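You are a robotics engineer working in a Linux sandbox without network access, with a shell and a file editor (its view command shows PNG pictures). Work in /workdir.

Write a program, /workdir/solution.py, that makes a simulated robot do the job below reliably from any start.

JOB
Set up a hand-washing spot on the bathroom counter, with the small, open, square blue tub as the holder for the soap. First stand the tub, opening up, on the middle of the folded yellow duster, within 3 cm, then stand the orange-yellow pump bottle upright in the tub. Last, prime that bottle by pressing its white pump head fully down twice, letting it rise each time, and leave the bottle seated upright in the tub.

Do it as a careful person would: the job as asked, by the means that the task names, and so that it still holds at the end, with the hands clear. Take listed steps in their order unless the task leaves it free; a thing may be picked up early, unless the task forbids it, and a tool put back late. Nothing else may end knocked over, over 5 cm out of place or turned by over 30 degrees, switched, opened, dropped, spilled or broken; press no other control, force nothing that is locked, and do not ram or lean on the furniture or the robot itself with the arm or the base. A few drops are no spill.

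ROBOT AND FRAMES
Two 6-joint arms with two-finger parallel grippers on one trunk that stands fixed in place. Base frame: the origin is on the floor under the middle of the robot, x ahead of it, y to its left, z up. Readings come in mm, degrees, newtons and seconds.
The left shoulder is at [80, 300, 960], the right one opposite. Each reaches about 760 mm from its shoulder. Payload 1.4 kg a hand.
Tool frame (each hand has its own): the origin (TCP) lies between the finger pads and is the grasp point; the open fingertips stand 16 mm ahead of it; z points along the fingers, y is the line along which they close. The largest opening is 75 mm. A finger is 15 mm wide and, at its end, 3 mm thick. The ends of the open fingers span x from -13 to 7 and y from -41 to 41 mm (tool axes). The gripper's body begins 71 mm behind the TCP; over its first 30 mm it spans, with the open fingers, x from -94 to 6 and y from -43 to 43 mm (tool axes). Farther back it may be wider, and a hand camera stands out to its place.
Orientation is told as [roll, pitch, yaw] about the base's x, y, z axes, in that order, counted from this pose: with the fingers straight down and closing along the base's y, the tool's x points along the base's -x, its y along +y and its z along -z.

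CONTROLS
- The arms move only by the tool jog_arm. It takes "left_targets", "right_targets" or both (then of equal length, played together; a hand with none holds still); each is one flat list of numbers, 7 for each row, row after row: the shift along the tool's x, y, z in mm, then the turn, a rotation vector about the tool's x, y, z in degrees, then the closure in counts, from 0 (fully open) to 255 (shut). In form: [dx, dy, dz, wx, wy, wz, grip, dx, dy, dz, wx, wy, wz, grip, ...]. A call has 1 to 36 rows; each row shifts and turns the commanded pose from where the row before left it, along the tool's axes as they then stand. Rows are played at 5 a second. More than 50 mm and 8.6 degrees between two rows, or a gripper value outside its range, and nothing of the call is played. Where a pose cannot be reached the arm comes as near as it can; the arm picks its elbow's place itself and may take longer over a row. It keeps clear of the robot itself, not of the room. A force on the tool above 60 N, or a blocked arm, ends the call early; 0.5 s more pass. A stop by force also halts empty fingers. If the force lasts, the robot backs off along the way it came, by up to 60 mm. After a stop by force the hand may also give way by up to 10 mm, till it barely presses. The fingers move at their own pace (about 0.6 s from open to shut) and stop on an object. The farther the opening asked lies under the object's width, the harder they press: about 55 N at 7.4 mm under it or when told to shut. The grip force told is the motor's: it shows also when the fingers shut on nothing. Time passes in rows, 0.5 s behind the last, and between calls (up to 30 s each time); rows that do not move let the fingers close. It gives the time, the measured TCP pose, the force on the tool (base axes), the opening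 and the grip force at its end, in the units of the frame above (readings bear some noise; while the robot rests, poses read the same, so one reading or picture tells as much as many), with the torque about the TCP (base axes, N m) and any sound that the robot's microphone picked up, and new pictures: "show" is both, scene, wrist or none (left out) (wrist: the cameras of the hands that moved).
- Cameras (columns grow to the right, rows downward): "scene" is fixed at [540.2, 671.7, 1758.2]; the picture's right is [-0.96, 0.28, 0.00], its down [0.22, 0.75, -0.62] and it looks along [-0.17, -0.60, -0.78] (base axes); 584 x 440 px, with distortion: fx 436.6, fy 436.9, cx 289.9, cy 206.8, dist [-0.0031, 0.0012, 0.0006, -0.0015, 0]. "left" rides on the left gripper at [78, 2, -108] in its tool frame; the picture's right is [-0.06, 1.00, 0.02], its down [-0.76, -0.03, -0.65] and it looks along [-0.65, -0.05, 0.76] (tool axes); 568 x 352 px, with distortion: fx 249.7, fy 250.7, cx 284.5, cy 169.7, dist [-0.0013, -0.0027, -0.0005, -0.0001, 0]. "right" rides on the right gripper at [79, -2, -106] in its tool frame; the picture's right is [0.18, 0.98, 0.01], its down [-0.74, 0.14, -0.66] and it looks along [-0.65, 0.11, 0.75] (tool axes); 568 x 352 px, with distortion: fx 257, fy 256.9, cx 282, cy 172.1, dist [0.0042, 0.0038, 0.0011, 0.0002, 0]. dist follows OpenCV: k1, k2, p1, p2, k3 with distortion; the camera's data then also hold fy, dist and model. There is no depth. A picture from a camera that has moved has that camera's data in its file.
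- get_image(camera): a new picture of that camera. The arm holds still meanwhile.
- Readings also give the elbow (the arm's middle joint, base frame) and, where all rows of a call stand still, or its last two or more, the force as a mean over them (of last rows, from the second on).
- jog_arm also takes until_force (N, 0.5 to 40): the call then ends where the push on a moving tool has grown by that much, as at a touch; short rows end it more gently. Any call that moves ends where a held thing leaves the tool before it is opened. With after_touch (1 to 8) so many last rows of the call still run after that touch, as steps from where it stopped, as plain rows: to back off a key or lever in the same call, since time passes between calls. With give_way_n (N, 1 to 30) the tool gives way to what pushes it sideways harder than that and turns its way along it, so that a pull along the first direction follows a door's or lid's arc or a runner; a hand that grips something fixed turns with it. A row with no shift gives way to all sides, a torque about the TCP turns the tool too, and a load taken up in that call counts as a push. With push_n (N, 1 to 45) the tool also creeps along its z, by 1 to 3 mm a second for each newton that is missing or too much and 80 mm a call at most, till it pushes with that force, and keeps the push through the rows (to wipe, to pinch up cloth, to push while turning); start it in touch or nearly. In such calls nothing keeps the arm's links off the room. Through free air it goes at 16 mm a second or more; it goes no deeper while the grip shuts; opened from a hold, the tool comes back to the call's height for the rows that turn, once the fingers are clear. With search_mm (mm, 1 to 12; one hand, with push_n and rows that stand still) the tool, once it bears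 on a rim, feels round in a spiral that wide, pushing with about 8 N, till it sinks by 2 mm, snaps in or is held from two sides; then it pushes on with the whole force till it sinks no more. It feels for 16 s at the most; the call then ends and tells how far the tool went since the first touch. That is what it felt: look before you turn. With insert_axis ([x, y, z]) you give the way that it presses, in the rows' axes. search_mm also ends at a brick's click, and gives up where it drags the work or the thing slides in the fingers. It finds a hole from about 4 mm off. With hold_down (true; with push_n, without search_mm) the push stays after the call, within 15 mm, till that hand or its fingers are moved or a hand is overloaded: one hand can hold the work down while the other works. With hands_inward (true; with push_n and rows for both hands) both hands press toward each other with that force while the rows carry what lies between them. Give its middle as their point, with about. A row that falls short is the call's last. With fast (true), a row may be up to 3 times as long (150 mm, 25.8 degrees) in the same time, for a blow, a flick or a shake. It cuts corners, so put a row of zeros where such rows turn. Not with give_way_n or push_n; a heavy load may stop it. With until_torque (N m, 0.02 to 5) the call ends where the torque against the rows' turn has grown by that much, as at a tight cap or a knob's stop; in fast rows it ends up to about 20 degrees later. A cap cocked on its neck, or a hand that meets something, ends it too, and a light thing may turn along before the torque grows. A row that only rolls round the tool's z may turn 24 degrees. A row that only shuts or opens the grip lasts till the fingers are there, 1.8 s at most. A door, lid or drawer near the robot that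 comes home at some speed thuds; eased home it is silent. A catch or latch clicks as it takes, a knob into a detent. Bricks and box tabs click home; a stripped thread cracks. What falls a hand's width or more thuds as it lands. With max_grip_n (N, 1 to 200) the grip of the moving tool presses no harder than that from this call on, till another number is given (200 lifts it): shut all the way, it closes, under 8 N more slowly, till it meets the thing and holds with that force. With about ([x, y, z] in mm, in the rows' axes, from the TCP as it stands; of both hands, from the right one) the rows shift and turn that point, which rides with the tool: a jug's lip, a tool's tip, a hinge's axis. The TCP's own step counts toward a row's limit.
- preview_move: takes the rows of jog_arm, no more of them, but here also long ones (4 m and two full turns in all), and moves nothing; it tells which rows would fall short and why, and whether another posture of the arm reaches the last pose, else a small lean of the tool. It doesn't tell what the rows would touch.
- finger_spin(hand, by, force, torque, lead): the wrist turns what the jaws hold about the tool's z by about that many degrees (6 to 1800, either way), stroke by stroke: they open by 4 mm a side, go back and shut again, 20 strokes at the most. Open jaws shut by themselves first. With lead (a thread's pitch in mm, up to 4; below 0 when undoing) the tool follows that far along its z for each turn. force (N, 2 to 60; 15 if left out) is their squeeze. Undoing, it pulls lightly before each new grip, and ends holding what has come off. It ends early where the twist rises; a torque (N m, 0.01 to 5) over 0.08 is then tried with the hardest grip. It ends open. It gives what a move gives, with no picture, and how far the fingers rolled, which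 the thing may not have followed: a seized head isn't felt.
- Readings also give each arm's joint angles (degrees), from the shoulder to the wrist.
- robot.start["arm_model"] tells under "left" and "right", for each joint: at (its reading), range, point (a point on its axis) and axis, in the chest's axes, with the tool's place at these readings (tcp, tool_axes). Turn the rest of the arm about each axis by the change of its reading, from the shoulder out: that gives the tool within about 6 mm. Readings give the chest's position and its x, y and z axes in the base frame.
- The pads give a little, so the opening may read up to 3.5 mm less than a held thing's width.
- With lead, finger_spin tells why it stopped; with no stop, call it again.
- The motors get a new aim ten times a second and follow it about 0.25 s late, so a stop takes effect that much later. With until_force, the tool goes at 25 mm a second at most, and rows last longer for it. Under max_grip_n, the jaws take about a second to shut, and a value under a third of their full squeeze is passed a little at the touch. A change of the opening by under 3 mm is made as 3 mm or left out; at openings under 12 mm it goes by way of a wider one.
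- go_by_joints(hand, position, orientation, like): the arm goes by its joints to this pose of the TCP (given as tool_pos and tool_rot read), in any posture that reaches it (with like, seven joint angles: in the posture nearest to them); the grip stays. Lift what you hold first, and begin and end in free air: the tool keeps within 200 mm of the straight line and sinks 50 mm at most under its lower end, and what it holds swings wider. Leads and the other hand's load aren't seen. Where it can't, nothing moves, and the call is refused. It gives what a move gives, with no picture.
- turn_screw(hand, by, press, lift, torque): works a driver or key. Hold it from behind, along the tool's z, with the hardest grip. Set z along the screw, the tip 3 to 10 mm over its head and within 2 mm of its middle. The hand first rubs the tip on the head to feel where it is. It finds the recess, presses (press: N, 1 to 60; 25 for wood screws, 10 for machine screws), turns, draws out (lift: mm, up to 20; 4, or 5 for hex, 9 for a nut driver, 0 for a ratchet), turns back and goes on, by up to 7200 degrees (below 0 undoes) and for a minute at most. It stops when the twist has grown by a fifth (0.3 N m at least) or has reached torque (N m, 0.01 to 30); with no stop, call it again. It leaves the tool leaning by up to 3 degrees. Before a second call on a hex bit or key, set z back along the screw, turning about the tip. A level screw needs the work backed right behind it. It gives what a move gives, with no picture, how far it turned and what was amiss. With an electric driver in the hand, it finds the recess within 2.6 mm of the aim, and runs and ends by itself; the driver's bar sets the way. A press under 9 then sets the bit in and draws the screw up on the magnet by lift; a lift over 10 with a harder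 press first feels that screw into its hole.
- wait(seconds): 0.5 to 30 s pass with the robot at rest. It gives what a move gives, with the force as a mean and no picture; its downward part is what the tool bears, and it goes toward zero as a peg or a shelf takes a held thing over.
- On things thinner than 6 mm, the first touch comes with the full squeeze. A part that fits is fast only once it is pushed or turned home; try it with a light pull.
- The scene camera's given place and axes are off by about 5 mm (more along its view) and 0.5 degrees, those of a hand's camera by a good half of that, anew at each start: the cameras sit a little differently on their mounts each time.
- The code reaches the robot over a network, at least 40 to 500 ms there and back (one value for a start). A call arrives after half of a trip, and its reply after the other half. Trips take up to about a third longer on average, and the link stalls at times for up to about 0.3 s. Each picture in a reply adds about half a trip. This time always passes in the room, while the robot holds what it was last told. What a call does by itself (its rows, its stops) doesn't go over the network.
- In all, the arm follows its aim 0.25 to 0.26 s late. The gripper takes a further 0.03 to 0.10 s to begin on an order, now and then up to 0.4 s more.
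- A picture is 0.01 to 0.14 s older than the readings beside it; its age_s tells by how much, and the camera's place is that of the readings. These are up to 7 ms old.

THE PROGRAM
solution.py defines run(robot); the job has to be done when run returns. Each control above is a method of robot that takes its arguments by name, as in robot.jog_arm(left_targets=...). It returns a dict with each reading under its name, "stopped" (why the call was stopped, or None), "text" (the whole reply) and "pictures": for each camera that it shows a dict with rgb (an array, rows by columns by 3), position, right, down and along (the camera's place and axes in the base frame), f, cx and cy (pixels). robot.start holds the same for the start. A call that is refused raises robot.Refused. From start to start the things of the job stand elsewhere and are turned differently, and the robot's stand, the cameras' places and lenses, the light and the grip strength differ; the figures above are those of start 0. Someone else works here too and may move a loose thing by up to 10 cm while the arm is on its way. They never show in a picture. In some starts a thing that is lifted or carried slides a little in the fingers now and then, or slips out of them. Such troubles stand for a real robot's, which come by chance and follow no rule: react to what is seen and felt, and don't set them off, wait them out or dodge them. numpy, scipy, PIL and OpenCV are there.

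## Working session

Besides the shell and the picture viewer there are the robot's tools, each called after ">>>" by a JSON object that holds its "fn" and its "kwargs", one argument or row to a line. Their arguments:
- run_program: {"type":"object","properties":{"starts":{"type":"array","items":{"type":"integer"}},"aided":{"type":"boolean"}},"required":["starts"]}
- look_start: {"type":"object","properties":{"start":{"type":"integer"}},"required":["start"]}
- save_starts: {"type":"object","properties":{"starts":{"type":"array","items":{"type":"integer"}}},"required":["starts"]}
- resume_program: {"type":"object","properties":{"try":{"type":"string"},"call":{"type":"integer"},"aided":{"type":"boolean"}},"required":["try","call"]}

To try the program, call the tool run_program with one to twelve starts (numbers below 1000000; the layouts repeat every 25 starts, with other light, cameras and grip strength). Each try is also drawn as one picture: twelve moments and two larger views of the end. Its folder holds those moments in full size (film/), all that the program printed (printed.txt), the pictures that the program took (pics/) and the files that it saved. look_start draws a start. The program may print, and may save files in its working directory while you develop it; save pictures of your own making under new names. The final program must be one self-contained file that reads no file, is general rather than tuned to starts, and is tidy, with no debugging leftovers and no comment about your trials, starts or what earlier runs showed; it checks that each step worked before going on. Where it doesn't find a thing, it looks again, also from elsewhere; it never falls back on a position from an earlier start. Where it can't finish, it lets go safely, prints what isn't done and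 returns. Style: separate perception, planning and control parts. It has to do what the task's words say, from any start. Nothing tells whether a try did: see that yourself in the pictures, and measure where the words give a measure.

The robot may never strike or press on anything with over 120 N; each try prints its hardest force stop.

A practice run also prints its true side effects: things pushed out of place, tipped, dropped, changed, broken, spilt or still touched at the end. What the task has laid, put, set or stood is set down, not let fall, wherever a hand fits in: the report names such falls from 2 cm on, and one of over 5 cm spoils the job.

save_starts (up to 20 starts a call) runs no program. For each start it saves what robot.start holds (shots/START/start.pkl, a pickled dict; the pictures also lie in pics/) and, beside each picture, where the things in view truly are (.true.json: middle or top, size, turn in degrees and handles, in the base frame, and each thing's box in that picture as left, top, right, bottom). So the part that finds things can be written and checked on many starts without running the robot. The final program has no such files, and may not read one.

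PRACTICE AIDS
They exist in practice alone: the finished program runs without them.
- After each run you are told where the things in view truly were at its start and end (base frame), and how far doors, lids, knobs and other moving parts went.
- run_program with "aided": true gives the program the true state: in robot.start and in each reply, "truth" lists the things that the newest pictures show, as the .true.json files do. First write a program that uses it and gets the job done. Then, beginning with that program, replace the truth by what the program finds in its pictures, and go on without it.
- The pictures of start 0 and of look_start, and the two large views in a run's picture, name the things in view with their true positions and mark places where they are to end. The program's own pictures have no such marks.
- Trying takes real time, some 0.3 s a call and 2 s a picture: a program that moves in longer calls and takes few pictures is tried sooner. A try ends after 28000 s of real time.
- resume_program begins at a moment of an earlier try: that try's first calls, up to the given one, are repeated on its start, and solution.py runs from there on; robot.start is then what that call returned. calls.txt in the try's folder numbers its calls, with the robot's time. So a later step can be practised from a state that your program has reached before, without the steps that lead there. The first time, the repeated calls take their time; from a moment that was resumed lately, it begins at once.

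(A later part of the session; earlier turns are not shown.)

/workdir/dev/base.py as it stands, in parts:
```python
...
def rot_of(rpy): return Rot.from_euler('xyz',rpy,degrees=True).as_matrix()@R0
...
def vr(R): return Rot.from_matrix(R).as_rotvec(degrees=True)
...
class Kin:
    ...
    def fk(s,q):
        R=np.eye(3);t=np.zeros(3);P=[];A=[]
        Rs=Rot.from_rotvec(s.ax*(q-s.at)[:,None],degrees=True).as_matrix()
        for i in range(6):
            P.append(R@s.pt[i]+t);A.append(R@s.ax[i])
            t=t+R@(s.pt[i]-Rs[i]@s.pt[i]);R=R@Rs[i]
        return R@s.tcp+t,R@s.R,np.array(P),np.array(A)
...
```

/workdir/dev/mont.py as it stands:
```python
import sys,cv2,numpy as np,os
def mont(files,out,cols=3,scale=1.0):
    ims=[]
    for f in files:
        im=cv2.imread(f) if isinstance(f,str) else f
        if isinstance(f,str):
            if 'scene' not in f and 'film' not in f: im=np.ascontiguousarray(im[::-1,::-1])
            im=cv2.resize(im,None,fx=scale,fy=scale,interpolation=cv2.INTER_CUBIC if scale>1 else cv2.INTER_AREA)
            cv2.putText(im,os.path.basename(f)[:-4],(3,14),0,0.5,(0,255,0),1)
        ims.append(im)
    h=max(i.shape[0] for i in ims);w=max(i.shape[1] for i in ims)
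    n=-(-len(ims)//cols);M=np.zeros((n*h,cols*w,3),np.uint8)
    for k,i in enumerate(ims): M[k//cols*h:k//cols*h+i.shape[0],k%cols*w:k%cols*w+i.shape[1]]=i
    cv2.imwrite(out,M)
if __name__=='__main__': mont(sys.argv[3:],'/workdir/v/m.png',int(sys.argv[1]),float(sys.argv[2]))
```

>>> {"fn": "run_program", "kwargs": {
  "starts": [0,1,4,7,9,14],
  "aided": true
}}

```text
start 0: the program ran to its end; ended at 29 s after 16 calls; force stops 0; side effects: none; picture: runs/003_start0/film.png
truly, at the start (base frame, mm): detergent cup middle [473.0, -276.0, 906.0], turned 122.0 degrees; folded duster middle [488.0, 288.0, 888.0]; hand wash pump bottle middle [537.0, 19.0, 946.0], turned -59.0 degrees; hand wash pump bottle pump middle [532.0, 16.0, 1042.0], slid to -0.0 (shut 0.0, open 12.0); spectacles middle [657.0, 226.0, 899.0], turned -107.0 degrees; dental retainer middle [666.0, 403.0, 883.0], turned -12.0 degrees; counter top right drawer middle [579.0, -560.0, 709.0], slid to 0.0 (shut 0.0, open 391.0); tablet middle [631.0, -24.0, 884.0], turned 93.0 degrees; pill dish middle [622.0, -13.0, 884.0], turned -15.0 degrees; rinsing cup middle [706.0, -135.0, 916.0], turned -50.0 degrees; silver bangle middle [690.0, 89.0, 882.0], turned -4.0 degrees; tablet middle [625.0, -1.0, 884.0], turned -15.0 degrees; ultrasonic cleaner start button middle [739.0, 186.0, 925.0], slid to -0.0 (shut 0.0, open 3.0)
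truly, at the end (base frame, mm): detergent cup middle [473.0, -276.0, 906.0], turned 122.0 degrees; folded duster middle [488.0, 288.0, 888.0]; hand wash pump bottle middle [537.0, 19.0, 946.0], turned -59.0 degrees; hand wash pump bottle pump middle [532.0, 16.0, 1042.0], slid to -0.0 (shut 0.0, open 12.0); pill dish middle [622.0, -13.0, 884.0], turned -15.0 degrees; spectacles middle [657.0, 226.0, 899.0], turned -107.0 degrees; silver bangle middle [690.0, 89.0, 882.0], turned -4.0 degrees; ultrasonic cleaner start button middle [739.0, 186.0, 925.0], slid to -0.0 (shut 0.0, open 3.0); facial steamer switch middle [741.0, -34.0, 923.0], slid to 0.0 (shut 0.0, open 12.0); rinsing cup middle [706.0, -135.0, 916.0], turned -50.0 degrees; dental retainer middle [666.0, 403.0, 883.0], turned -12.0 degrees; facial steamer middle [796.0, -24.0, 964.0], turned -94.0 degrees; ultrasonic cleaner lid middle [830.0, 234.0, 987.0], turned to -0.0 degrees (shut 0.0, open 98.0)
truly, parts that move: hand wash pump bottle pump slides from 0 (shut) to 12 (open) mm: -0 at the start, -0 to -0 on the way, -0 at the end; counter top right drawer slides from 0 (shut) to 391 (open) mm: 0 at the start, 0 to 0 on the way, 0 at the end; ultrasonic cleaner start button slides from 0 (shut) to 3 (open) mm: -0 at the start, -0 to -0 on the way, -0 at the end; hair dryer switch slides from 0 (shut) to 18 (open) mm: 0 at the start, 0 to 0 on the way, 0 at the end; facial steamer switch slides from 0 (shut) to 12 (open) mm: 0 at the start, 0 to 0 on the way, 0 at the end; ultraviolet steriliser start button slides from 0 (shut) to 3 (open) mm: -0 at the start, -0 to -0 on the way, -0 at the end; ultrasonic cleaner lid turns from 0 (shut) to 98 (open) degrees: -0 at the start, -0 to -0 on the way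, -0 at the end
up left t 1.2 p [306.4 300.2 970.7] err [-1.1  0.3 -4.7] [ 0.   0.9 -0.1] f [-0.3 -1.2 -1.8] w 74.9 0.0 None
park left t 2.8 p [ 269.8  271.9 1050.6] err [-0.2  1.9  0.6] [0.1 0.3 0.3] f [1.5 0.9 1.7] w 74.9 0.2 None
up right t 4.0 p [ 304.  -301.3  970.5] err [-1.3 -0.5 -4. ] [ 0.   0.8 -0.1] f [-0.5  0.  -3.5] w 74.9 0.0 None
park right t 5.6 p [ 270.4 -270.8 1050. ] err [ 0.4 -0.8  0. ] [ 0.1  0.3 -0.2] f [ 0.7 -1.2  0.5] w 74.9 0.2 None
tub right t 7.3 p [ 359.8 -281.8 1025.9] err [-3.4  0.6 -2.1] [0.1 0.3 0.5] f [-0.4  0.9 -0.2] w 74.9 0.0 None
tub right t 9.2 p [ 415.4 -259.1  991.3] err [ 0.2 -0.1  3.3] [-0.1 -0.3 -0.5] f [-0.3  0.6  1.7] w 74.9 0.1 None
park right t 11.2 p [ 271.3 -270.5 1049. ] err [ 1.3 -0.5 -1. ] [ 0.1 -0.2  0.2] f [ 1.  -0.9  0.5] w 74.9 0.0 None
duster left t 13.0 p [ 396.9  289.3 1069.9] err [-1.1 -1.2  1.9] [-0.2 -0.6 -0.6] f [-5.4 -0.4 -3.3] w 74.9 0.0 None
bottle left t 15.3 p [ 391.5  106.3 1027.2] err [ 1.   1.  -0.8] [-0.3  0.5  0.4] f [ 4.  -1.5  2.3] w 74.9 0.1 None
bottle left t 16.7 p [460.5  65.5 995.4] err [1.  0.8 7.4] [-0.4 -0.5  0. ] f [-0.7  0.3  1.5] w 74.9 0.1 None
back left t 18.2 p [ 390.3  106.  1021.8] err [-0.2  0.7 -6.2] [ 0.3  0.8 -0. ] f [ 0.7  0.7 -2.4] w 74.9 0.0 None
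park left t 20.4 p [ 270.3  270.4 1046.8] err [ 0.3  0.4 -3.2] [ 0.2  0.2 -0.1] f [-1.  -0.6 -1.9] w 74.9 0.0 None
pose left t 23.2 p [ 400.5   99.8 1105.9] err [ 0.5 -0.2  5.9] [-0.8 -0.3 -0.1] f [0.3 0.5 2.6] w 74.9 0.1 None
side right t 26.4 p [ 330.3  -62.4 1098.9] err [ 0.3 -2.4 -1.1] [-0.3  0.1 -0.6] f [-3.  -0.6 -3.4] w 74.9 0.0 None
 left t 28.5 p [ 400.7  100.2 1104.4] err [0.7 0.2 4.4] [-0.7 -0.2 -0.1] f [0.2 0.9 1.1] w 0.0 42.3 None
 right t 29.3 p [ 330.3  -62.4 1098.9] err [ 0.3 -2.4 -1.1] [-0.3  0.1 -0.6] f [-3.1 -1.4 -3.3] w 74.9 0.0 None

start 1: the program ran to its end; ended at 22 s after 12 calls; force stops 0; side effects: none; picture: runs/003_start1/film.png
truly, at the start (base frame, mm): detergent cup middle [584.0, -211.0, 899.0], turned -63.0 degrees; folded duster middle [479.0, 318.0, 881.0]; hand wash pump bottle middle [617.0, 157.0, 940.0], turned 111.0 degrees; washer cup top [584.0, -211.0, 876.0], turned -63.0 degrees; hand wash pump bottle pump middle [622.0, 159.0, 1036.0], slid to -0.0 (shut 0.0, open 12.0); spectacles middle [647.0, 383.0, 893.0], turned -68.0 degrees; silver bangle middle [688.0, 225.0, 876.0], turned 12.0 degrees; dental retainer middle [637.0, 532.0, 876.0], turned -41.0 degrees; counter top right drawer middle [726.0, -428.0, 703.0], slid to 0.0 (shut 0.0, open 391.0); tablet middle [686.0, 122.0, 878.0], turned -125.0 degrees; rinsing cup middle [715.0, -14.0, 909.0], turned -9.0 degrees; tablet middle [705.0, 140.0, 878.0], turned -17.0 degrees; pill dish middle [701.0, 128.0, 877.0], turned -17.0 degrees; ultrasonic cleaner start button middle [748.0, 333.0, 919.0], slid to -0.0 (shut 0.0, open 3.0); tablet middle [710.0, 117.0, 878.0], turned 91.0 degrees
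truly, at the end (base frame, mm): detergent cup middle [584.0, -211.0, 899.0], turned -63.0 degrees; folded duster middle [479.0, 318.0, 881.0]; hand wash pump bottle middle [617.0, 157.0, 940.0], turned 111.0 degrees; washer cup top [584.0, -211.0, 876.0], turned -63.0 degrees; hand wash pump bottle pump middle [622.0, 159.0, 1036.0], slid to -0.0 (shut 0.0, open 12.0); spectacles middle [647.0, 383.0, 893.0], turned -68.0 degrees
truly, parts that move: hand wash pump bottle pump slides from 0 (shut) to 12 (open) mm: -0 at the start, -0 to -0 on the way, -0 at the end; counter top right drawer slides from 0 (shut) to 391 (open) mm: 0 at the start, 0 to 0 on the way, 0 at the end; ultrasonic cleaner start button slides from 0 (shut) to 3 (open) mm: -0 at the start, -0 to -0 on the way, -0 at the end; hair dryer switch slides from 0 (shut) to 18 (open) mm: 0 at the start, 0 to 0 on the way, 0 at the end; facial steamer switch slides from 0 (shut) to 12 (open) mm: 0 at the start, 0 to 0 on the way, 0 at the end
up left t 1.2 p [304.  299.4 972.7] err [-0.6 -1.  -5.2] [ 0.   0.8 -0.2] f [-1.  -0.3 -3.9] w 74.9 0.1 None
park left t 2.9 p [ 268.7  271.8 1051.3] err [-1.3  1.6  1.3] [-0.1 -0.1  0.2] f [1.3 1.1 2.5] w 74.9 0.1 None
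up right t 4.2 p [ 398.3 -297.9  969.3] err [ 0.7  0.2 -5.3] [-0.   0.8 -0. ] f [-3.5  0.6 -2. ] w 74.9 0.1 None
park right t 6.2 p [ 272.7 -270.6 1051. ] err [ 2.7 -0.8  1. ] [ 0.1 -0.3 -0.5] f [ 3.  -2.   0.5] w 74.9 0.0 None
tub right t 8.8 p [ 474.  -230.3 1024.5] err [-1.5 -0.9  2.5] [ 0.  -0.6  0.1] f [-5.7 -1.4 -3.7] w 74.9 0.0 None
tub right t 10.3 p [ 527.9 -189.9  988.7] err [-0.  -0.8  6.7] [-0.  -0.7 -0.4] f [-1.3  0.1  0.6] w 74.9 0.1 None
park right t 13.2 p [ 274.1 -269.1 1050.8] err [4.1 0.7 0.8] [-0.1 -0.2  0.6] f [2.  1.7 2.3] w 74.9 0.0 None
duster left t 15.1 p [ 387.6  312.1 1062.4] err [-1.5 -2.1  0.4] [-0.2 -0.4 -0.6] f [-3.1 -1.4 -3.7] w 74.9 0.1 None
bottle left t 17.0 p [ 452.6  199.8 1021.8] err [ 0.2  0.5 -0.2] [-0.4  0.1  0.1] f [ 6.1 -0.1  3.4] w 74.9 0.1 None
bottle left t 18.5 p [529.4 179.6 988.6] err [-0.4  0.2  6.6] [-0.3 -0.1  0.1] f [-0.8  0.4  0.9] w 74.9 0.1 None
back left t 20.0 p [ 453.4  199.6 1015. ] err [ 1.   0.3 -7. ] [ 0.2  0.5 -0. ] f [-0.8  0.7 -3.2] w 74.9 0.1 None
park left t 22.3 p [ 270.4  270.  1048. ] err [ 0.4 -0.2 -2. ] [ 0.2  0.1 -0. ] f [ 0.5 -1.1  0. ] w 74.9 0.2 None

start 4: the program ran to its end; ended at 23 s after 12 calls; force stops 0; side effects: none; picture: runs/003_start4/film.png
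truly, at the start (base frame, mm): detergent cup middle [506.0, -136.0, 908.0], turned -7.0 degrees; folded duster middle [495.0, 153.0, 891.0]; hand wash pump bottle middle [490.0, -37.0, 949.0], turned 57.0 degrees; washer cup top [506.0, -136.0, 885.0], turned -7.0 degrees; hand wash pump bottle pump middle [494.0, -40.0, 1045.0], slid to -0.0 (shut 0.0, open 12.0); spectacles middle [670.0, 245.0, 902.0], turned -92.0 degrees; rinsing cup middle [664.0, -173.0, 919.0], turned -2.0 degrees; dental retainer middle [686.0, 390.0, 886.0], turned -2.0 degrees; tablet middle [640.0, -71.0, 887.0], turned -69.0 degrees; tablet middle [635.0, -46.0, 887.0], turned 39.0 degrees; pill dish middle [643.0, -56.0, 886.0], turned 39.0 degrees; counter top right drawer middle [592.0, -553.0, 712.0], slid to 0.0 (shut 0.0, open 391.0); silver bangle middle [679.0, 99.0, 885.0], turned -2.0 degrees; tablet middle [657.0, -54.0, 887.0], turned 147.0 degrees; ultrasonic cleaner start button middle [725.0, 197.0, 928.0], slid to -0.0 (shut 0.0, open 3.0); counter left door middle [439.0, 233.0, 469.0], turned to 0.0 degrees (shut 0.0, open 105.0)
truly, at the end (base frame, mm): detergent cup middle [506.0, -136.0, 908.0], turned -7.0 degrees; folded duster middle [495.0, 153.0, 891.0]; hand wash pump bottle middle [499.0, -28.0, 949.0], turned 61.0 degrees; hand wash pump bottle pump middle [503.0, -31.0, 1045.0], slid to -0.0 (shut 0.0, open 12.0); spectacles middle [670.0, 245.0, 902.0], turned -92.0 degrees; rinsing cup middle [664.0, -173.0, 919.0], turned -2.0 degrees
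truly, parts that move: hand wash pump bottle pump slides from 0 (shut) to 12 (open) mm: -0 at the start, -0 to -0 on the way, -0 at the end; counter top right drawer slides from 0 (shut) to 391 (open) mm: 0 at the start, 0 to 0 on the way, 0 at the end; ultrasonic cleaner start button slides from 0 (shut) to 3 (open) mm: -0 at the start, -0 to -0 on the way, -0 at the end; counter left door turns from 0 (shut) to 105 (open) degrees: 0 at the start, 0 to 0 on the way, 0 at the end; facial steamer switch slides from 0 (shut) to 12 (open) mm: 0 at the start, 0 to 0 on the way, 0 at the end; hair dryer switch slides from 0 (shut) to 18 (open) mm: 0 at the start, 0 to 0 on the way, 0 at the end; ultrasonic cleaner lid turns from 0 (shut) to 98 (open) degrees: -0 at the start, -0 to -0 on the way, -0 at the end
up left t 1.2 p [300.3 299.7 977.9] err [-1.1 -0.5 -3.3] [ 0.   0.8 -0.1] f [-3.3  0.9 -2.9] w 74.9 0.0 None
park left t 2.9 p [ 270.4  270.3 1049. ] err [ 0.4  0.3 -1. ] [-0.   0.3  0.1] f [2.1 0.8 2.1] w 74.9 0.1 None
up right t 4.3 p [ 301.3 -301.7  969.8] err [-3.8 -0.9 -4.1] [ 0.   0.8 -0.2] f [ 0.7  0.4 -2.1] w 74.9 0.0 None
park right t 6.0 p [ 270.1 -271.8 1049.5] err [ 0.1 -1.8 -0.5] [ 0.1  0.3 -0.3] f [ 2.5 -0.7  2.5] w 74.9 0.0 None
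tub right t 8.2 p [ 400.  -177.  1032.3] err [-2.8 -3.   1.3] [ 0.1 -0.2 -0.4] f [-3.9 -2.5 -2.8] w 74.9 0.0 None
tub right t 10.2 p [469.8 -92.2 994.1] err [-2.  -5.7  3.1] [ 0. -0. -0.] f [-8.6 -6.7 -4.5] w 74.9 0.0 None
park right t 13.2 p [ 275.3 -268.7 1051.3] err [5.3 1.3 1.3] [ 0.1 -0.4 -0.2] f [0.9 2.2 2. ] w 74.9 0.0 None
duster left t 15.2 p [ 409.   181.9 1068.7] err [-0.7  0.1 -2.3] [-0.1 -0.2  0.5] f [ 0.9 -0.1 -0.8] w 74.9 0.0 None
bottle left t 17.2 p [ 355.8   68.4 1027.8] err [-0.4  0.5 -3.2] [-0.1  1.   0. ] f [ 1.4 -0.7  0.7] w 74.9 0.2 None
bottle left t 18.8 p [417.6  19.7 995.7] err [-1.6  1.2  4.7] [-0.6 -0.2 -0. ] f [-1.1 -2.3  2.5] w 74.9 0.0 None
back left t 20.3 p [ 356.9   68.8 1024.2] err [ 0.7  0.9 -6.8] [ 0.3 -0.  -0. ] f [ 0.5  0.7 -2.3] w 74.9 0.0 None
park left t 22.8 p [ 271.2  268.4 1047.6] err [ 1.2 -1.6 -2.4] [0.  0.2 0.1] f [-0.6 -0.8 -1.4] w 74.9 0.1 None

start 7: the program ran to its end; ended at 22 s after 12 calls; force stops 0; side effects: none; picture: runs/003_start7/film.png
truly, at the start (base frame, mm): detergent cup middle [460.0, -195.0, 906.0], turned 72.0 degrees; folded duster middle [475.0, 95.0, 888.0]; hand wash pump bottle middle [539.0, -107.0, 946.0], turned 146.0 degrees; washer cup top [460.0, -195.0, 882.0], turned 72.0 degrees; hand wash pump bottle pump middle [542.0, -103.0, 1042.0], slid to -0.0 (shut 0.0, open 12.0); spectacles middle [630.0, 187.0, 899.0], turned -63.0 degrees; tablet middle [619.0, -84.0, 884.0], turned -128.0 degrees; dental retainer middle [693.0, 314.0, 883.0], turned -4.0 degrees; pill dish middle [634.0, -79.0, 884.0], turned -20.0 degrees; tablet middle [643.0, -90.0, 884.0], turned 88.0 degrees; rinsing cup middle [690.0, -188.0, 916.0], turned -33.0 degrees; tablet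 middle [638.0, -67.0, 884.0], turned -20.0 degrees; toothbrush middle [682.0, 480.0, 884.0], turned -96.0 degrees
truly, at the end (base frame, mm): detergent cup middle [477.0, -275.0, 906.0], turned 69.0 degrees; folded duster middle [475.0, 95.0, 888.0]; hand wash pump bottle middle [539.0, -107.0, 946.0], turned 146.0 degrees; washer cup top [477.0, -275.0, 882.0], turned 69.0 degrees; hand wash pump bottle pump middle [542.0, -103.0, 1042.0], slid to -0.0 (shut 0.0, open 12.0); spectacles middle [630.0, 187.0, 899.0], turned -63.0 degrees; tablet middle [619.0, -84.0, 884.0], turned -128.0 degrees; pill dish middle [634.0, -79.0, 884.0], turned -20.0 degrees; tablet middle [643.0, -90.0, 884.0], turned 88.0 degrees; rinsing cup middle [690.0, -188.0, 916.0], turned -33.0 degrees
truly, parts that move: hand wash pump bottle pump slides from 0 (shut) to 12 (open) mm: -0 at the start, -0 to -0 on the way, -0 at the end; facial steamer switch slides from 0 (shut) to 12 (open) mm: 0 at the start, 0 to 0 on the way, 0 at the end; ultrasonic cleaner start button slides from 0 (shut) to 3 (open) mm: -0 at the start, -0 to -0 on the way, -0 at the end; ultrasonic cleaner lid turns from 0 (shut) to 98 (open) degrees: -0 at the start, -0 to -0 on the way, -0 at the end
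up left t 1.2 p [304.  302.2 970.6] err [-1.4  0.4 -3.8] [ 0.   0.8 -0. ] f [-1.5  0.  -2.8] w 74.9 0.0 None
park left t 2.8 p [ 270.5  270.8 1049.9] err [ 0.5  0.8 -0.1] [0.  0.2 0.4] f [ 1.8 -0.3  1.6] w 74.9 0.0 None
up right t 4.1 p [ 304.7 -300.4  969.9] err [-1.1  0.6 -4.4] [-0.   0.8  0.1] f [ 1.1 -0.4 -2.4] w 74.9 0.1 None
park right t 5.7 p [ 270.9 -271.1 1051. ] err [ 0.9 -1.1  1. ] [ 0.1  0.1 -0.4] f [1.4 0.2 1.7] w 74.9 0.0 None
tub right t 7.5 p [ 351.3 -223.9 1027.1] err [-2.3 -1.  -0.9] [-0.2  0.3  0.3] f [-3.3 -1.9 -2.2] w 74.9 0.0 None
tub right t 9.4 p [ 432.  -141.5  988.2] err [-3.9 -1.7  0.2] [0.1 0.3 0.4] f [-2.4 -1.7 -0.2] w 74.9 0.1 None
park right t 11.9 p [ 272.4 -268.6 1050.1] err [2.4 1.4 0.1] [-0.2 -0.2 -0.3] f [1.1 1.1 0.3] w 74.9 0.0 None
duster left t 14.1 p [ 392.6  136.7 1068.6] err [-1.7  1.8  0.6] [ 0.1 -0.5  0.4] f [-4.6  1.9 -3.4] w 74.9 0.0 None
bottle left t 16.0 p [ 407.8    4.9 1032.7] err [-1.7  1.8  4.7] [-0.4 -0.1  0.5] f [-0.9  0.7  1.9] w 74.9 0.0 None
bottle left t 17.5 p [470.  -48.3 994.5] err [-0.4  0.4  6.5] [-0.4 -0.3  0.2] f [-0.2 -0.6  2.3] w 74.9 0.1 None
back left t 19.0 p [ 411.     3.7 1020.6] err [ 1.5  0.6 -7.4] [0.4 0.4 0.1] f [ 0.  -0.2 -1.1] w 74.9 0.0 None
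park left t 22.0 p [ 271.9  269.4 1051.2] err [ 1.9 -0.6  1.2] [ 0.3 -0.3  0.1] f [-0.1  0.6 -1.3] w 74.9 0.0 None

start 9: the program ran to its end; ended at 22 s after 12 calls; force stops 0; side effects: none; picture: runs/003_start9/film.png
truly, at the start (base frame, mm): detergent cup middle [550.0, -159.0, 915.0], turned -120.0 degrees; folded duster middle [472.0, 324.0, 897.0]; hand wash pump bottle middle [536.0, 66.0, 955.0], turned -124.0 degrees; washer cup top [550.0, -159.0, 891.0], turned -120.0 degrees; hand wash pump bottle pump middle [531.0, 69.0, 1051.0], slid to -0.0 (shut 0.0, open 12.0); spectacles middle [648.0, 320.0, 908.0], turned -86.0 degrees; silver bangle middle [656.0, 177.0, 891.0], turned 9.0 degrees; tablet middle [608.0, 51.0, 893.0], turned -144.0 degrees; pill dish middle [623.0, 52.0, 893.0], turned -36.0 degrees; tablet middle [631.0, 62.0, 893.0], turned -36.0 degrees; dental retainer middle [648.0, 466.0, 892.0], turned 4.0 degrees; ultrasonic cleaner start button middle [708.0, 279.0, 934.0], slid to -0.0 (shut 0.0, open 3.0); counter top right drawer middle [655.0, -481.0, 718.0], slid to 0.0 (shut 0.0, open 391.0); counter left door middle [420.0, 284.0, 475.0], turned to 0.0 degrees (shut 0.0, open 105.0)
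truly, at the end (base frame, mm): detergent cup middle [550.0, -159.0, 915.0], turned -120.0 degrees; folded duster middle [472.0, 324.0, 897.0]; hand wash pump bottle middle [536.0, 66.0, 955.0], turned -124.0 degrees; washer cup top [550.0, -159.0, 891.0], turned -120.0 degrees; hand wash pump bottle pump middle [531.0, 69.0, 1051.0], slid to -0.0 (shut 0.0, open 12.0); spectacles middle [648.0, 320.0, 908.0], turned -86.0 degrees; silver bangle middle [656.0, 177.0, 891.0], turned 9.0 degrees; tablet middle [608.0, 51.0, 893.0], turned -144.0 degrees; pill dish middle [623.0, 52.0, 893.0], turned -36.0 degrees; tablet middle [631.0, 62.0, 893.0], turned -36.0 degrees
truly, parts that move: hand wash pump bottle pump slides from 0 (shut) to 12 (open) mm: -0 at the start, -0 to -0 on the way, -0 at the end; ultrasonic cleaner start button slides from 0 (shut) to 3 (open) mm: -0 at the start, -0 to -0 on the way, -0 at the end; counter top right drawer slides from 0 (shut) to 391 (open) mm: 0 at the start, 0 to 0 on the way, 0 at the end; counter left door turns from 0 (shut) to 105 (open) degrees: 0 at the start, 0 to 0 on the way, 0 at the end; hair dryer switch slides from 0 (shut) to 18 (open) mm: 0 at the start, 0 to 0 on the way, 0 at the end; facial steamer switch slides from 0 (shut) to 12 (open) mm: 0 at the start, 0 to 0 on the way, 0 at the end; ultrasonic cleaner lid turns from 0 (shut) to 98 (open) degrees: -0 at the start, -0 to -0 on the way, -0 at the end; ultraviolet steriliser start button slides from 0 (shut) to 3 (open) mm: -0 at the start, -0 to -0 on the way, -0 at the end
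up left t 1.2 p [297.7 247.6 970.6] err [-0.9  1.  -6.3] [0.2 0.8 0.1] f [-0.9  0.  -2.7] w 75.1 0.1 None
park left t 2.8 p [ 268.9  270.6 1050.5] err [-1.1  0.5  0.5] [ 0.2 -0.   0.1] f [ 1.3 -0.5  2.2] w 75.1 0.0 None
up right t 4.1 p [ 305.  -300.4  972.5] err [-1.4  0.1 -1.7] [ 0.   0.8 -0.1] f [-3.1 -0.1 -3.1] w 75.1 0.1 None
park right t 5.7 p [ 270.6 -268.9 1050.5] err [0.6 1.  0.5] [ 0.1  0.3 -0.3] f [ 0.5 -1.5  2.6] w 75.1 0.1 None
tub right t 8.0 p [ 443.5 -192.8 1038.2] err [-0.8 -3.4  1.2] [-0.  -0.3 -0.5] f [-4.8 -1.8 -2.8] w 75.1 0.0 None
tub right t 10.3 p [ 489.7 -170.1  999.3] err [-1.3  1.   2.3] [-0.4 -0.3 -0.2] f [-4.2  0.3 -2. ] w 75.1 0.1 None
park right t 12.9 p [ 270.4 -269.1 1051.9] err [0.4 0.8 1.9] [ 0.1 -0.8  0.7] f [0.9 2.1 2.1] w 75.1 0.0 None
duster left t 14.8 p [ 379.1  316.6 1076.5] err [-3.1 -2.2 -0.5] [ 0.  -0.2 -0.6] f [ 0.7 -0.7  1.2] w 75.1 0.1 None
bottle left t 17.1 p [ 384.   139.  1035.5] err [ 0.5 -2.  -1.5] [-0.   0.3 -0. ] f [ 1.3 -0.9  1.6] w 75.1 0.1 None
bottle left t 18.5 p [ 455.2  105.6 1005.4] err [-0.  -0.1  8.4] [-0.4 -0.3 -0. ] f [0.3 0.2 2.1] w 75.1 0.0 None
back left t 20.0 p [ 384.3  140.  1034.1] err [ 0.8 -1.  -2.9] [ 0.   0.1 -0.3] f [ 1.1  0.3 -2.1] w 75.1 0.1 None
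park left t 22.1 p [ 271.5  271.9 1047.1] err [ 1.5  1.8 -2.9] [0.4 0.3 0.2] f [-1.3 -1.  -2. ] w 75.1 0.0 None

start 14: the program ran to its end; ended at 23 s after 12 calls; force stops 0; side effects: none; picture: runs/003_start14/film.png
truly, at the start (base frame, mm): detergent cup middle [546.0, -213.0, 904.0], turned 168.0 degrees; folded duster middle [442.0, 311.0, 886.0]; hand wash pump bottle middle [550.0, 49.0, 944.0], turned -109.0 degrees; hand wash pump bottle pump middle [545.0, 50.0, 1040.0], slid to -0.0 (shut 0.0, open 12.0); spectacles middle [631.0, 288.0, 897.0], turned -89.0 degrees; dental retainer middle [602.0, 451.0, 881.0], turned 30.0 degrees; silver bangle middle [649.0, 143.0, 880.0], turned 1.0 degrees; rinsing cup middle [578.0, -37.0, 914.0], turned -36.0 degrees; ultrasonic cleaner start button middle [689.0, 244.0, 923.0], slid to -0.0 (shut 0.0, open 3.0); counter top right drawer middle [598.0, -513.0, 707.0], slid to 0.0 (shut 0.0, open 391.0); tablet middle [642.0, 54.0, 882.0], turned 1.0 degrees; pill dish middle [642.0, 41.0, 882.0], turned 1.0 degrees; counter left door middle [401.0, 263.0, 464.0], turned to 0.0 degrees (shut 0.0, open 105.0); toothbrush middle [618.0, 597.0, 884.0], turned -91.0 degrees
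truly, at the end (base frame, mm): detergent cup middle [546.0, -213.0, 904.0], turned 168.0 degrees; folded duster middle [442.0, 311.0, 886.0]; hand wash pump bottle middle [550.0, 49.0, 944.0], turned -109.0 degrees; hand wash pump bottle pump middle [545.0, 50.0, 1040.0], slid to -0.0 (shut 0.0, open 12.0); spectacles middle [631.0, 288.0, 897.0], turned -89.0 degrees; rinsing cup middle [578.0, -37.0, 914.0], turned -36.0 degrees; dental retainer middle [602.0, 451.0, 881.0], turned 30.0 degrees; silver bangle middle [649.0, 143.0, 880.0], turned 1.0 degrees; ultrasonic cleaner start button middle [689.0, 244.0, 923.0], slid to -0.0 (shut 0.0, open 3.0)
truly, parts that move: hand wash pump bottle pump slides from 0 (shut) to 12 (open) mm: -0 at the start, -0 to -0 on the way, -0 at the end; ultrasonic cleaner start button slides from 0 (shut) to 3 (open) mm: -0 at the start, -0 to -0 on the way, -0 at the end; counter top right drawer slides from 0 (shut) to 391 (open) mm: 0 at the start, 0 to 0 on the way, 0 at the end; counter left door turns from 0 (shut) to 105 (open) degrees: 0 at the start, 0 to 0 on the way, 0 at the end; hair dryer switch slides from 0 (shut) to 18 (open) mm: 0 at the start, 0 to 0 on the way, 0 at the end; facial steamer switch slides from 0 (shut) to 12 (open) mm: 0 at the start, 0 to 0 on the way, 0 at the end; ultrasonic cleaner lid turns from 0 (shut) to 98 (open) degrees: -0 at the start, -0 to -0 on the way, -0 at the end; ultraviolet steriliser start button slides from 0 (shut) to 3 (open) mm: -0 at the start, -0 to -0 on the way, -0 at the end
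up left t 1.2 p [304.5 299.8 973.3] err [-1.5 -0.3 -4.1] [-0.   0.7 -0. ] f [-2.9  0.7 -2.9] w 74.9 0.1 None
park left t 3.0 p [ 268.6  270.9 1049.8] err [-1.4  0.8 -0.2] [-0.1  0.1  0.2] f [ 1.9 -1.3  3.2] w 74.9 0.1 None
up right t 4.4 p [ 304.9 -302.3  969.2] err [-1.5  0.  -5. ] [-0.   0.9 -0.1] f [-2.  -0.3 -2.7] w 74.9 0.0 None
park right t 6.1 p [ 270.3 -271.4 1051.1] err [ 0.3 -1.5  1.1] [-0.   0.1 -0.6] f [ 2.  -0.5  1.7] w 74.9 0.2 None
tub right t 8.5 p [ 436.4 -233.4 1026.5] err [-1.3 -1.   0.5] [ 0.3 -0.4  0.3] f [-1.7 -0.6 -0.8] w 74.9 0.1 None
tub right t 10.3 p [ 514.9 -161.6  988.3] err [-1.3 -0.9  2.3] [ 0.1 -0.1  0.1] f [-1.3 -0.9 -0.1] w 74.9 0.1 None
park right t 13.3 p [ 271.8 -269.2 1051.3] err [1.8 0.7 1.3] [-0.1 -0.5 -0.3] f [1.5 1.4 3. ] w 74.9 0.1 None
duster left t 15.1 p [ 351.5  306.6 1065.9] err [-0.5 -1.8 -0.1] [-0.1 -0.4 -0.7] f [-3.1 -0.6 -4.4] w 74.9 0.1 None
bottle left t 17.5 p [ 397.2  126.6 1029.2] err [-1.5  0.1  3.2] [-0.5 -0.2  0.3] f [-2.1  1.7  0.3] w 74.9 0.0 None
bottle left t 19.1 p [468.7  89.5 990.6] err [-1.2 -0.5  4.6] [-0.3  0.1  0.3] f [-2.2  1.1  0.5] w 74.9 0.1 None
back left t 20.8 p [ 399.1  126.8 1020.3] err [ 0.4  0.3 -5.7] [0.1 0.4 0.1] f [ 1.   0.  -2.4] w 74.9 0.1 None
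park left t 23.1 p [ 270.4  269.5 1047.6] err [ 0.4 -0.6 -2.4] [0.2 0.2 0.2] f [-0.3 -1.6 -2.6] w 74.9 0.0 None
```

```bash
cd /workdir/runs; ls 003_start0/pics/*.png | xargs -n1 basename | tr '\n' ' '; python3 /workdir/dev/mont.py 3 1 003_start0/pics/014_right.png 003_start0/pics/016_right.png 003_start0/pics/014_scene.png 003_start0/pics/015_left.png 003_start4/pics/004_scene.png 003_start14/pics/004_scene.png 003_start4/pics/006_right.png 003_start7/pics/005_right.png 003_start7/pics/006_right.png
```

```text
000_left.png 000_right.png 000_scene.png 002_left.png 004_right.png 004_scene.png 005_right.png 006_right.png 009_left.png 010_left.png 011_left.png 017_right.png 017_scene.png 018_left.png 019_right.png [ WARN:0@0.008] global loadsave.cpp:275 findDecoder imread_('003_start0/pics/014_right.png'): can't open/read file: check file path/integrity
Traceback (most recent call last):
  File "/workdir/dev/mont.py", line 15, in <module>
    if __name__=='__main__': mont(sys.argv[3:],'/workdir/v/m.png',int(sys.argv[1]),float(sys.argv[2]))
                             ~~~~^^^^^^^^^^^^^^^^^^^^^^^^^^^^^^^^^^^^^^^^^^^^^^^^^^^^^^^^^^^^^^^^^^^^^
  File "/workdir/dev/mont.py", line 7, in mont
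    if 'scene' not in f and 'film' not in f: im=np.ascontiguousarray(im[::-1,::-1])
                                                                     ~~^^^^^^^^^^^
TypeError: 'NoneType' object is not subscriptable
```

View /workdir/v/m.png

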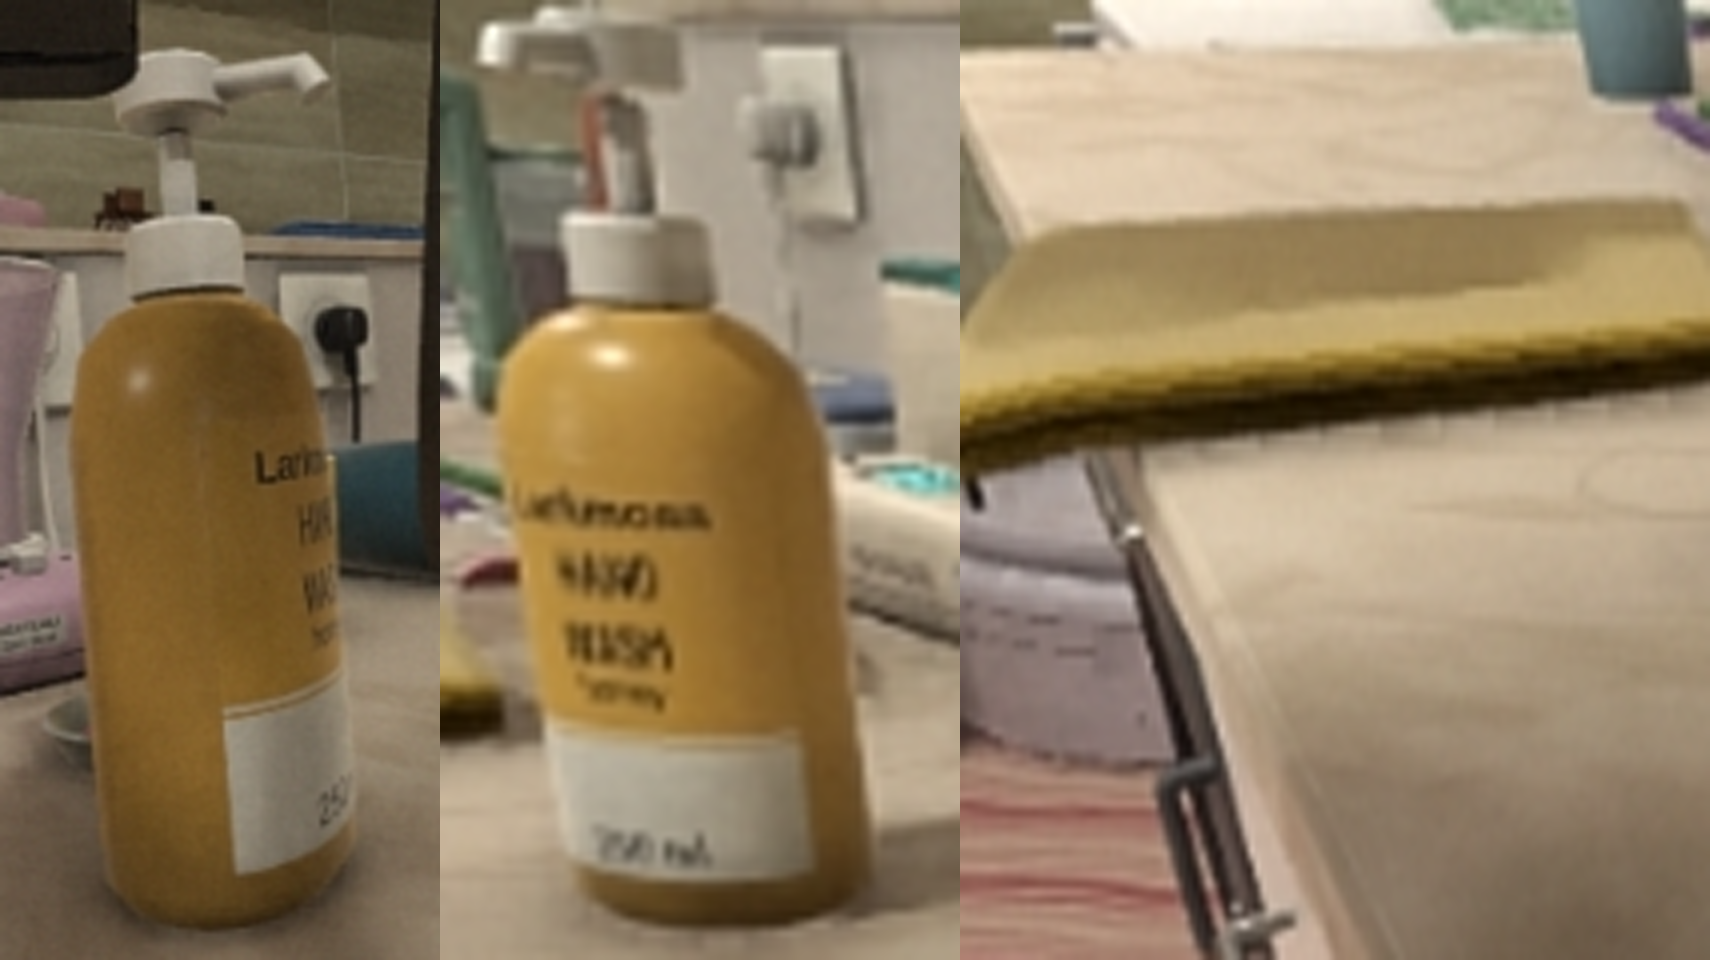

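```bash
cd /workdir/runs; rm /workdir/v/m.png; python3 /workdir/dev/mont.py 3 1 003_start0/pics/017_right.png 003_start0/pics/019_right.png  003_start0/pics/018_left.png 003_start0/pics/017_scene.png 003_start4/pics/004_scene.png 003_start14/pics/004_scene.png 003_start4/pics/006_right.png 003_start7/pics/005_right.png 003_start7/pics/002_left.png
```

```text
(no output)
```

View /workdir/v/m.png

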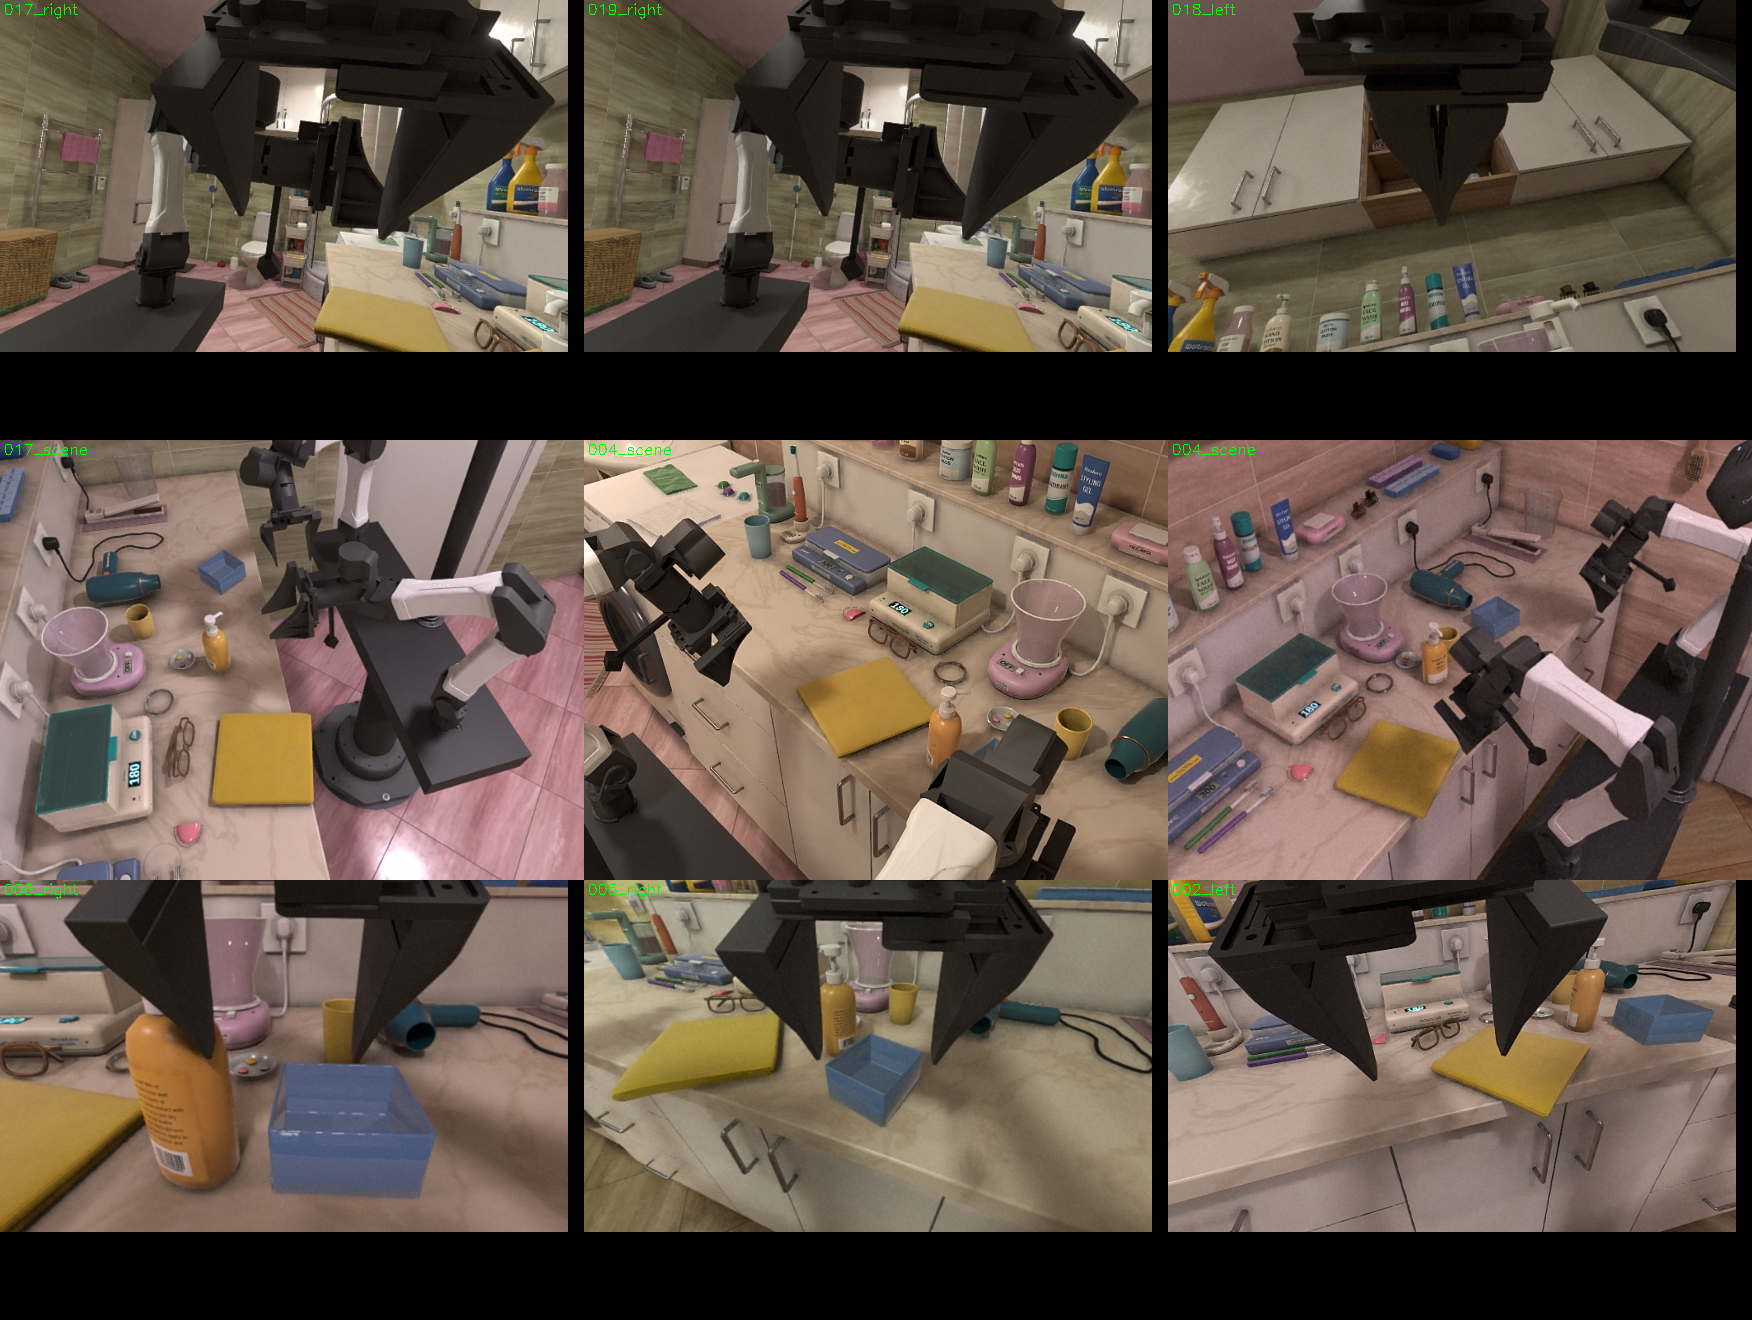

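```bash
cd /workdir/dev; cat > st.py <<'E'
import pickle,glob,numpy as np
from base import *
np.set_printoptions(precision=2,suppress=True,linewidth=200)
for f in sorted(glob.glob('../runs/003_*/log.pkl'))[:3]:
    D=pickle.load(open(f,'rb'))
    for s in('left',):
        K=Kin(D['start'],s);X=[];Y=[]
        for e in D['log']:
            if e['side']!=s: continue
            r=e['r'];q=np.array(r[s+'_joint angles'])[K.J];p=np.array(r[s+'_tool_pos']);R=rot_of(r[s+'_tool_rot'])
            pp,RR,P,A=K.fk(q);J=np.r_[np.cross(A,pp-P).T/1000,A.T]
            dq=np.degrees(np.linalg.solve(J,np.r_[(e['cp']-p)/1000,np.radians(vr(e['cR']@R.T))]))
            tau=J.T@np.r_[r[s+'_wrist_force'],r[s+'_ft_torque']]
            print(e['tag'][:5].ljust(6),'fk',pp-p,'q',q.round(),'dq',dq,'tau',tau);X.append(dq);Y.append(tau)
        X=np.array(X);Y=np.array(Y);print([np.round(np.polyfit(np.radians(X[:,i]),Y[:,i],1),1) for i in range(6)])
E
python3 st.py
```

```text
up     fk [-0.05  0.19  0.03] q [  0.   4. 102.  74.  90.  -0.] dq [ 0.04 -0.64 -0.54  0.28 -0.    0.14] tau [ 0.3   0.37  0.42 -0.04 -0.19  0.05]
park   fk [-0.22 -0.07  0.15] q [  7. -24. 108.  71.  89.  -2.] dq [ 0.43 -0.23  0.35 -0.42 -0.06  0.13] tau [-0.25 -0.14 -0.66 -0.37  0.17 -0.02]
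duste  fk [-0.18  0.13 -0.21] q [ 2. 14. 68. 83. 90. -0.] dq [-0.11  0.73 -0.51  0.38  0.33  0.46] tau [ 0.23  0.43  1.6   1.35 -0.09 -0.02]
bottl  fk [-0.17 -0.04  0.12] q [30.  3. 95. 48. 90.  0.] dq [ 0.42 -0.32  0.27 -0.25  0.44 -0.23] tau [-0.31 -0.52 -1.6  -1.14  0.1   0.02]
bottl  fk [-0.38 -0.06  0.22] q [ 30.   5. 111.   8.  90.   0.] dq [ 0.23  0.55  0.7  -0.65  0.22  0.01] tau [ 0.01 -0.66 -0.42 -0.09  0.01  0.02]
back   fk [0.22 0.21 0.31] q [ 30.  -6. 109.  32.  90.  -0.] dq [ 0.18 -0.49 -0.54  0.22  0.25  0.06] tau [-0.34  0.85  0.85  0.24  0.13 -0.05]
park   fk [ 0.38 -0.15  0.13] q [  8. -24. 109.  70.  89.  -2.] dq [-0.02 -0.   -0.72  0.52 -0.13  0.17] tau [ 0.15  0.27  0.69  0.31 -0.09  0.03]
pose   fk [-0.31  0.07 -0.44] q [ 49. -16. 135. -29. 139.   0.] dq [ 0.15  0.38  0.76 -0.65  0.24 -0.48] tau [-0.16 -0.9  -1.04 -0.42  0.01 -0.05]
       fk [-0.32  0.22  0.21] q [ 49. -16. 135. -29. 139.   0.] dq [ 0.23  0.32  0.56 -0.56  0.33 -0.42] tau [-0.34 -0.45 -0.39 -0.16  0.14 -0.01]
[array([-61.4,   0.1]), array([-29.7,  -0.1]), array([-77.4,  -0. ]), array([49.2,  0.1]), array([12., -0.]), array([ 1.7, -0. ])]
up     fk [-0.04  0.24 -0.14] q [  0.   4. 102.  75.  90.  -0.] dq [-0.23 -0.65 -0.63  0.48  0.   -0.03] tau [ 0.08  0.78  0.97 -0.03 -0.03  0.01]
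park   fk [ 0.   -0.01  0.19] q [  7. -24. 108.  71.  89.  -2.] dq [ 0.52  0.3   0.13 -0.34  0.24  0.29] tau [-0.27 -0.35 -0.89 -0.4   0.18 -0.04]
duste  fk [-0.38  0.07 -0.32] q [-2. 11. 73. 81. 90. -0.] dq [-0.25  0.75 -0.85  0.49  0.27  0.27] tau [ 0.43  0.75  1.38  0.78 -0.24  0.05]
bottl  fk [0.08 0.74 0.44] q [14.  7. 92. 46. 90.  0.] dq [ 0.25 -0.02 -0.02  0.04  0.41 -0.13] tau [-0.59 -0.89 -2.34 -1.62  0.2  -0.01]
bottl  fk [0.19 0.47 0.51] q [ 14.  10. 107.   8.  90.   0.] dq [ 0.08  0.53  0.77 -1.1   0.14 -0.25] tau [-0.08 -0.41 -0.14  0.03  0.01  0.01]
back   fk [0.24 0.15 0.67] q [ 14.  -1. 106.  30.  90.  -0.] dq [ 0.06 -0.62 -0.71  0.83  0.    0.1 ] tau [-0.14  1.12  1.38  0.56  0.02 -0.05]
park   fk [-0.15  0.12  0.18] q [  8. -24. 108.  71.  89.  -2.] dq [-0.21 -0.03 -0.44  0.38 -0.25 -0.1 ] tau [ 0.23 -0.08 -0.24 -0.29 -0.16  0.02]
[array([-53.7,  -0. ]), array([-32.1,   0.2]), array([-80.5,  -0.3]), array([19.6, -0.2]), array([20.1, -0. ]), array([-1.3, -0. ])]
up     fk [0.39 0.15 0.47] q [ -0.   4. 102.  75.  90.   0.] dq [-0.06 -0.35 -0.69  0.34  0.   -0.06] tau [-0.11  0.52  1.23  0.47  0.13 -0.09]
park   fk [ 0.23 -0.02  0.09] q [  8. -24. 108.  71.  89.  -2.] dq [ 0.25  0.23 -0.15 -0.19  0.12  0.05] tau [ 0.13 -0.35 -1.19 -0.61 -0.12  0.12]
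duste  fk [-0.12  0.08  0.3 ] q [-1.  3. 81. 81. 90. -0.] dq [-0.3   0.52 -0.61  0.49  0.19  0.32] tau [ 0.2   0.8   1.56  0.79 -0.15 -0.01]
bottl  fk [0.11 0.15 0.13] q [27.  1. 97. 47. 90.  0.] dq [-0.01  0.58 -0.03 -0.15  0.09 -0.44] tau [-0.17 -0.29  0.41  0.56  0.04 -0.04]
bottl  fk [-0.24  0.01  0.05] q [ 27.   5. 112.   8.  90.   0.] dq [-0.17  0.41  0.62 -1.03 -0.24 -0.52] tau [ 0.01 -0.25  0.41  0.39 -0.01  0.01]
back   fk [0.3  0.06 0.72] q [ 27.  -6. 110.  32.  90.   0.] dq [ 0.1  -0.36 -0.76  0.72  0.08 -0.02] tau [-0.15  0.85  0.69  0.08  0.06 -0.03]
park   fk [-0.03  0.01  0.24] q [  8. -24. 108.  71.  90.  -2.] dq [-0.37 -0.11 -0.47  0.38 -0.4  -0.42] tau [ 0.28  0.43  0.72  0.11 -0.2   0.12]
[array([-25.4,  -0. ]), array([-41. ,   0.3]), array([-43.9,   0.3]), array([3.4, 0.3]), array([ 9.4, -0. ]), array([-2.1,  0. ])]
```

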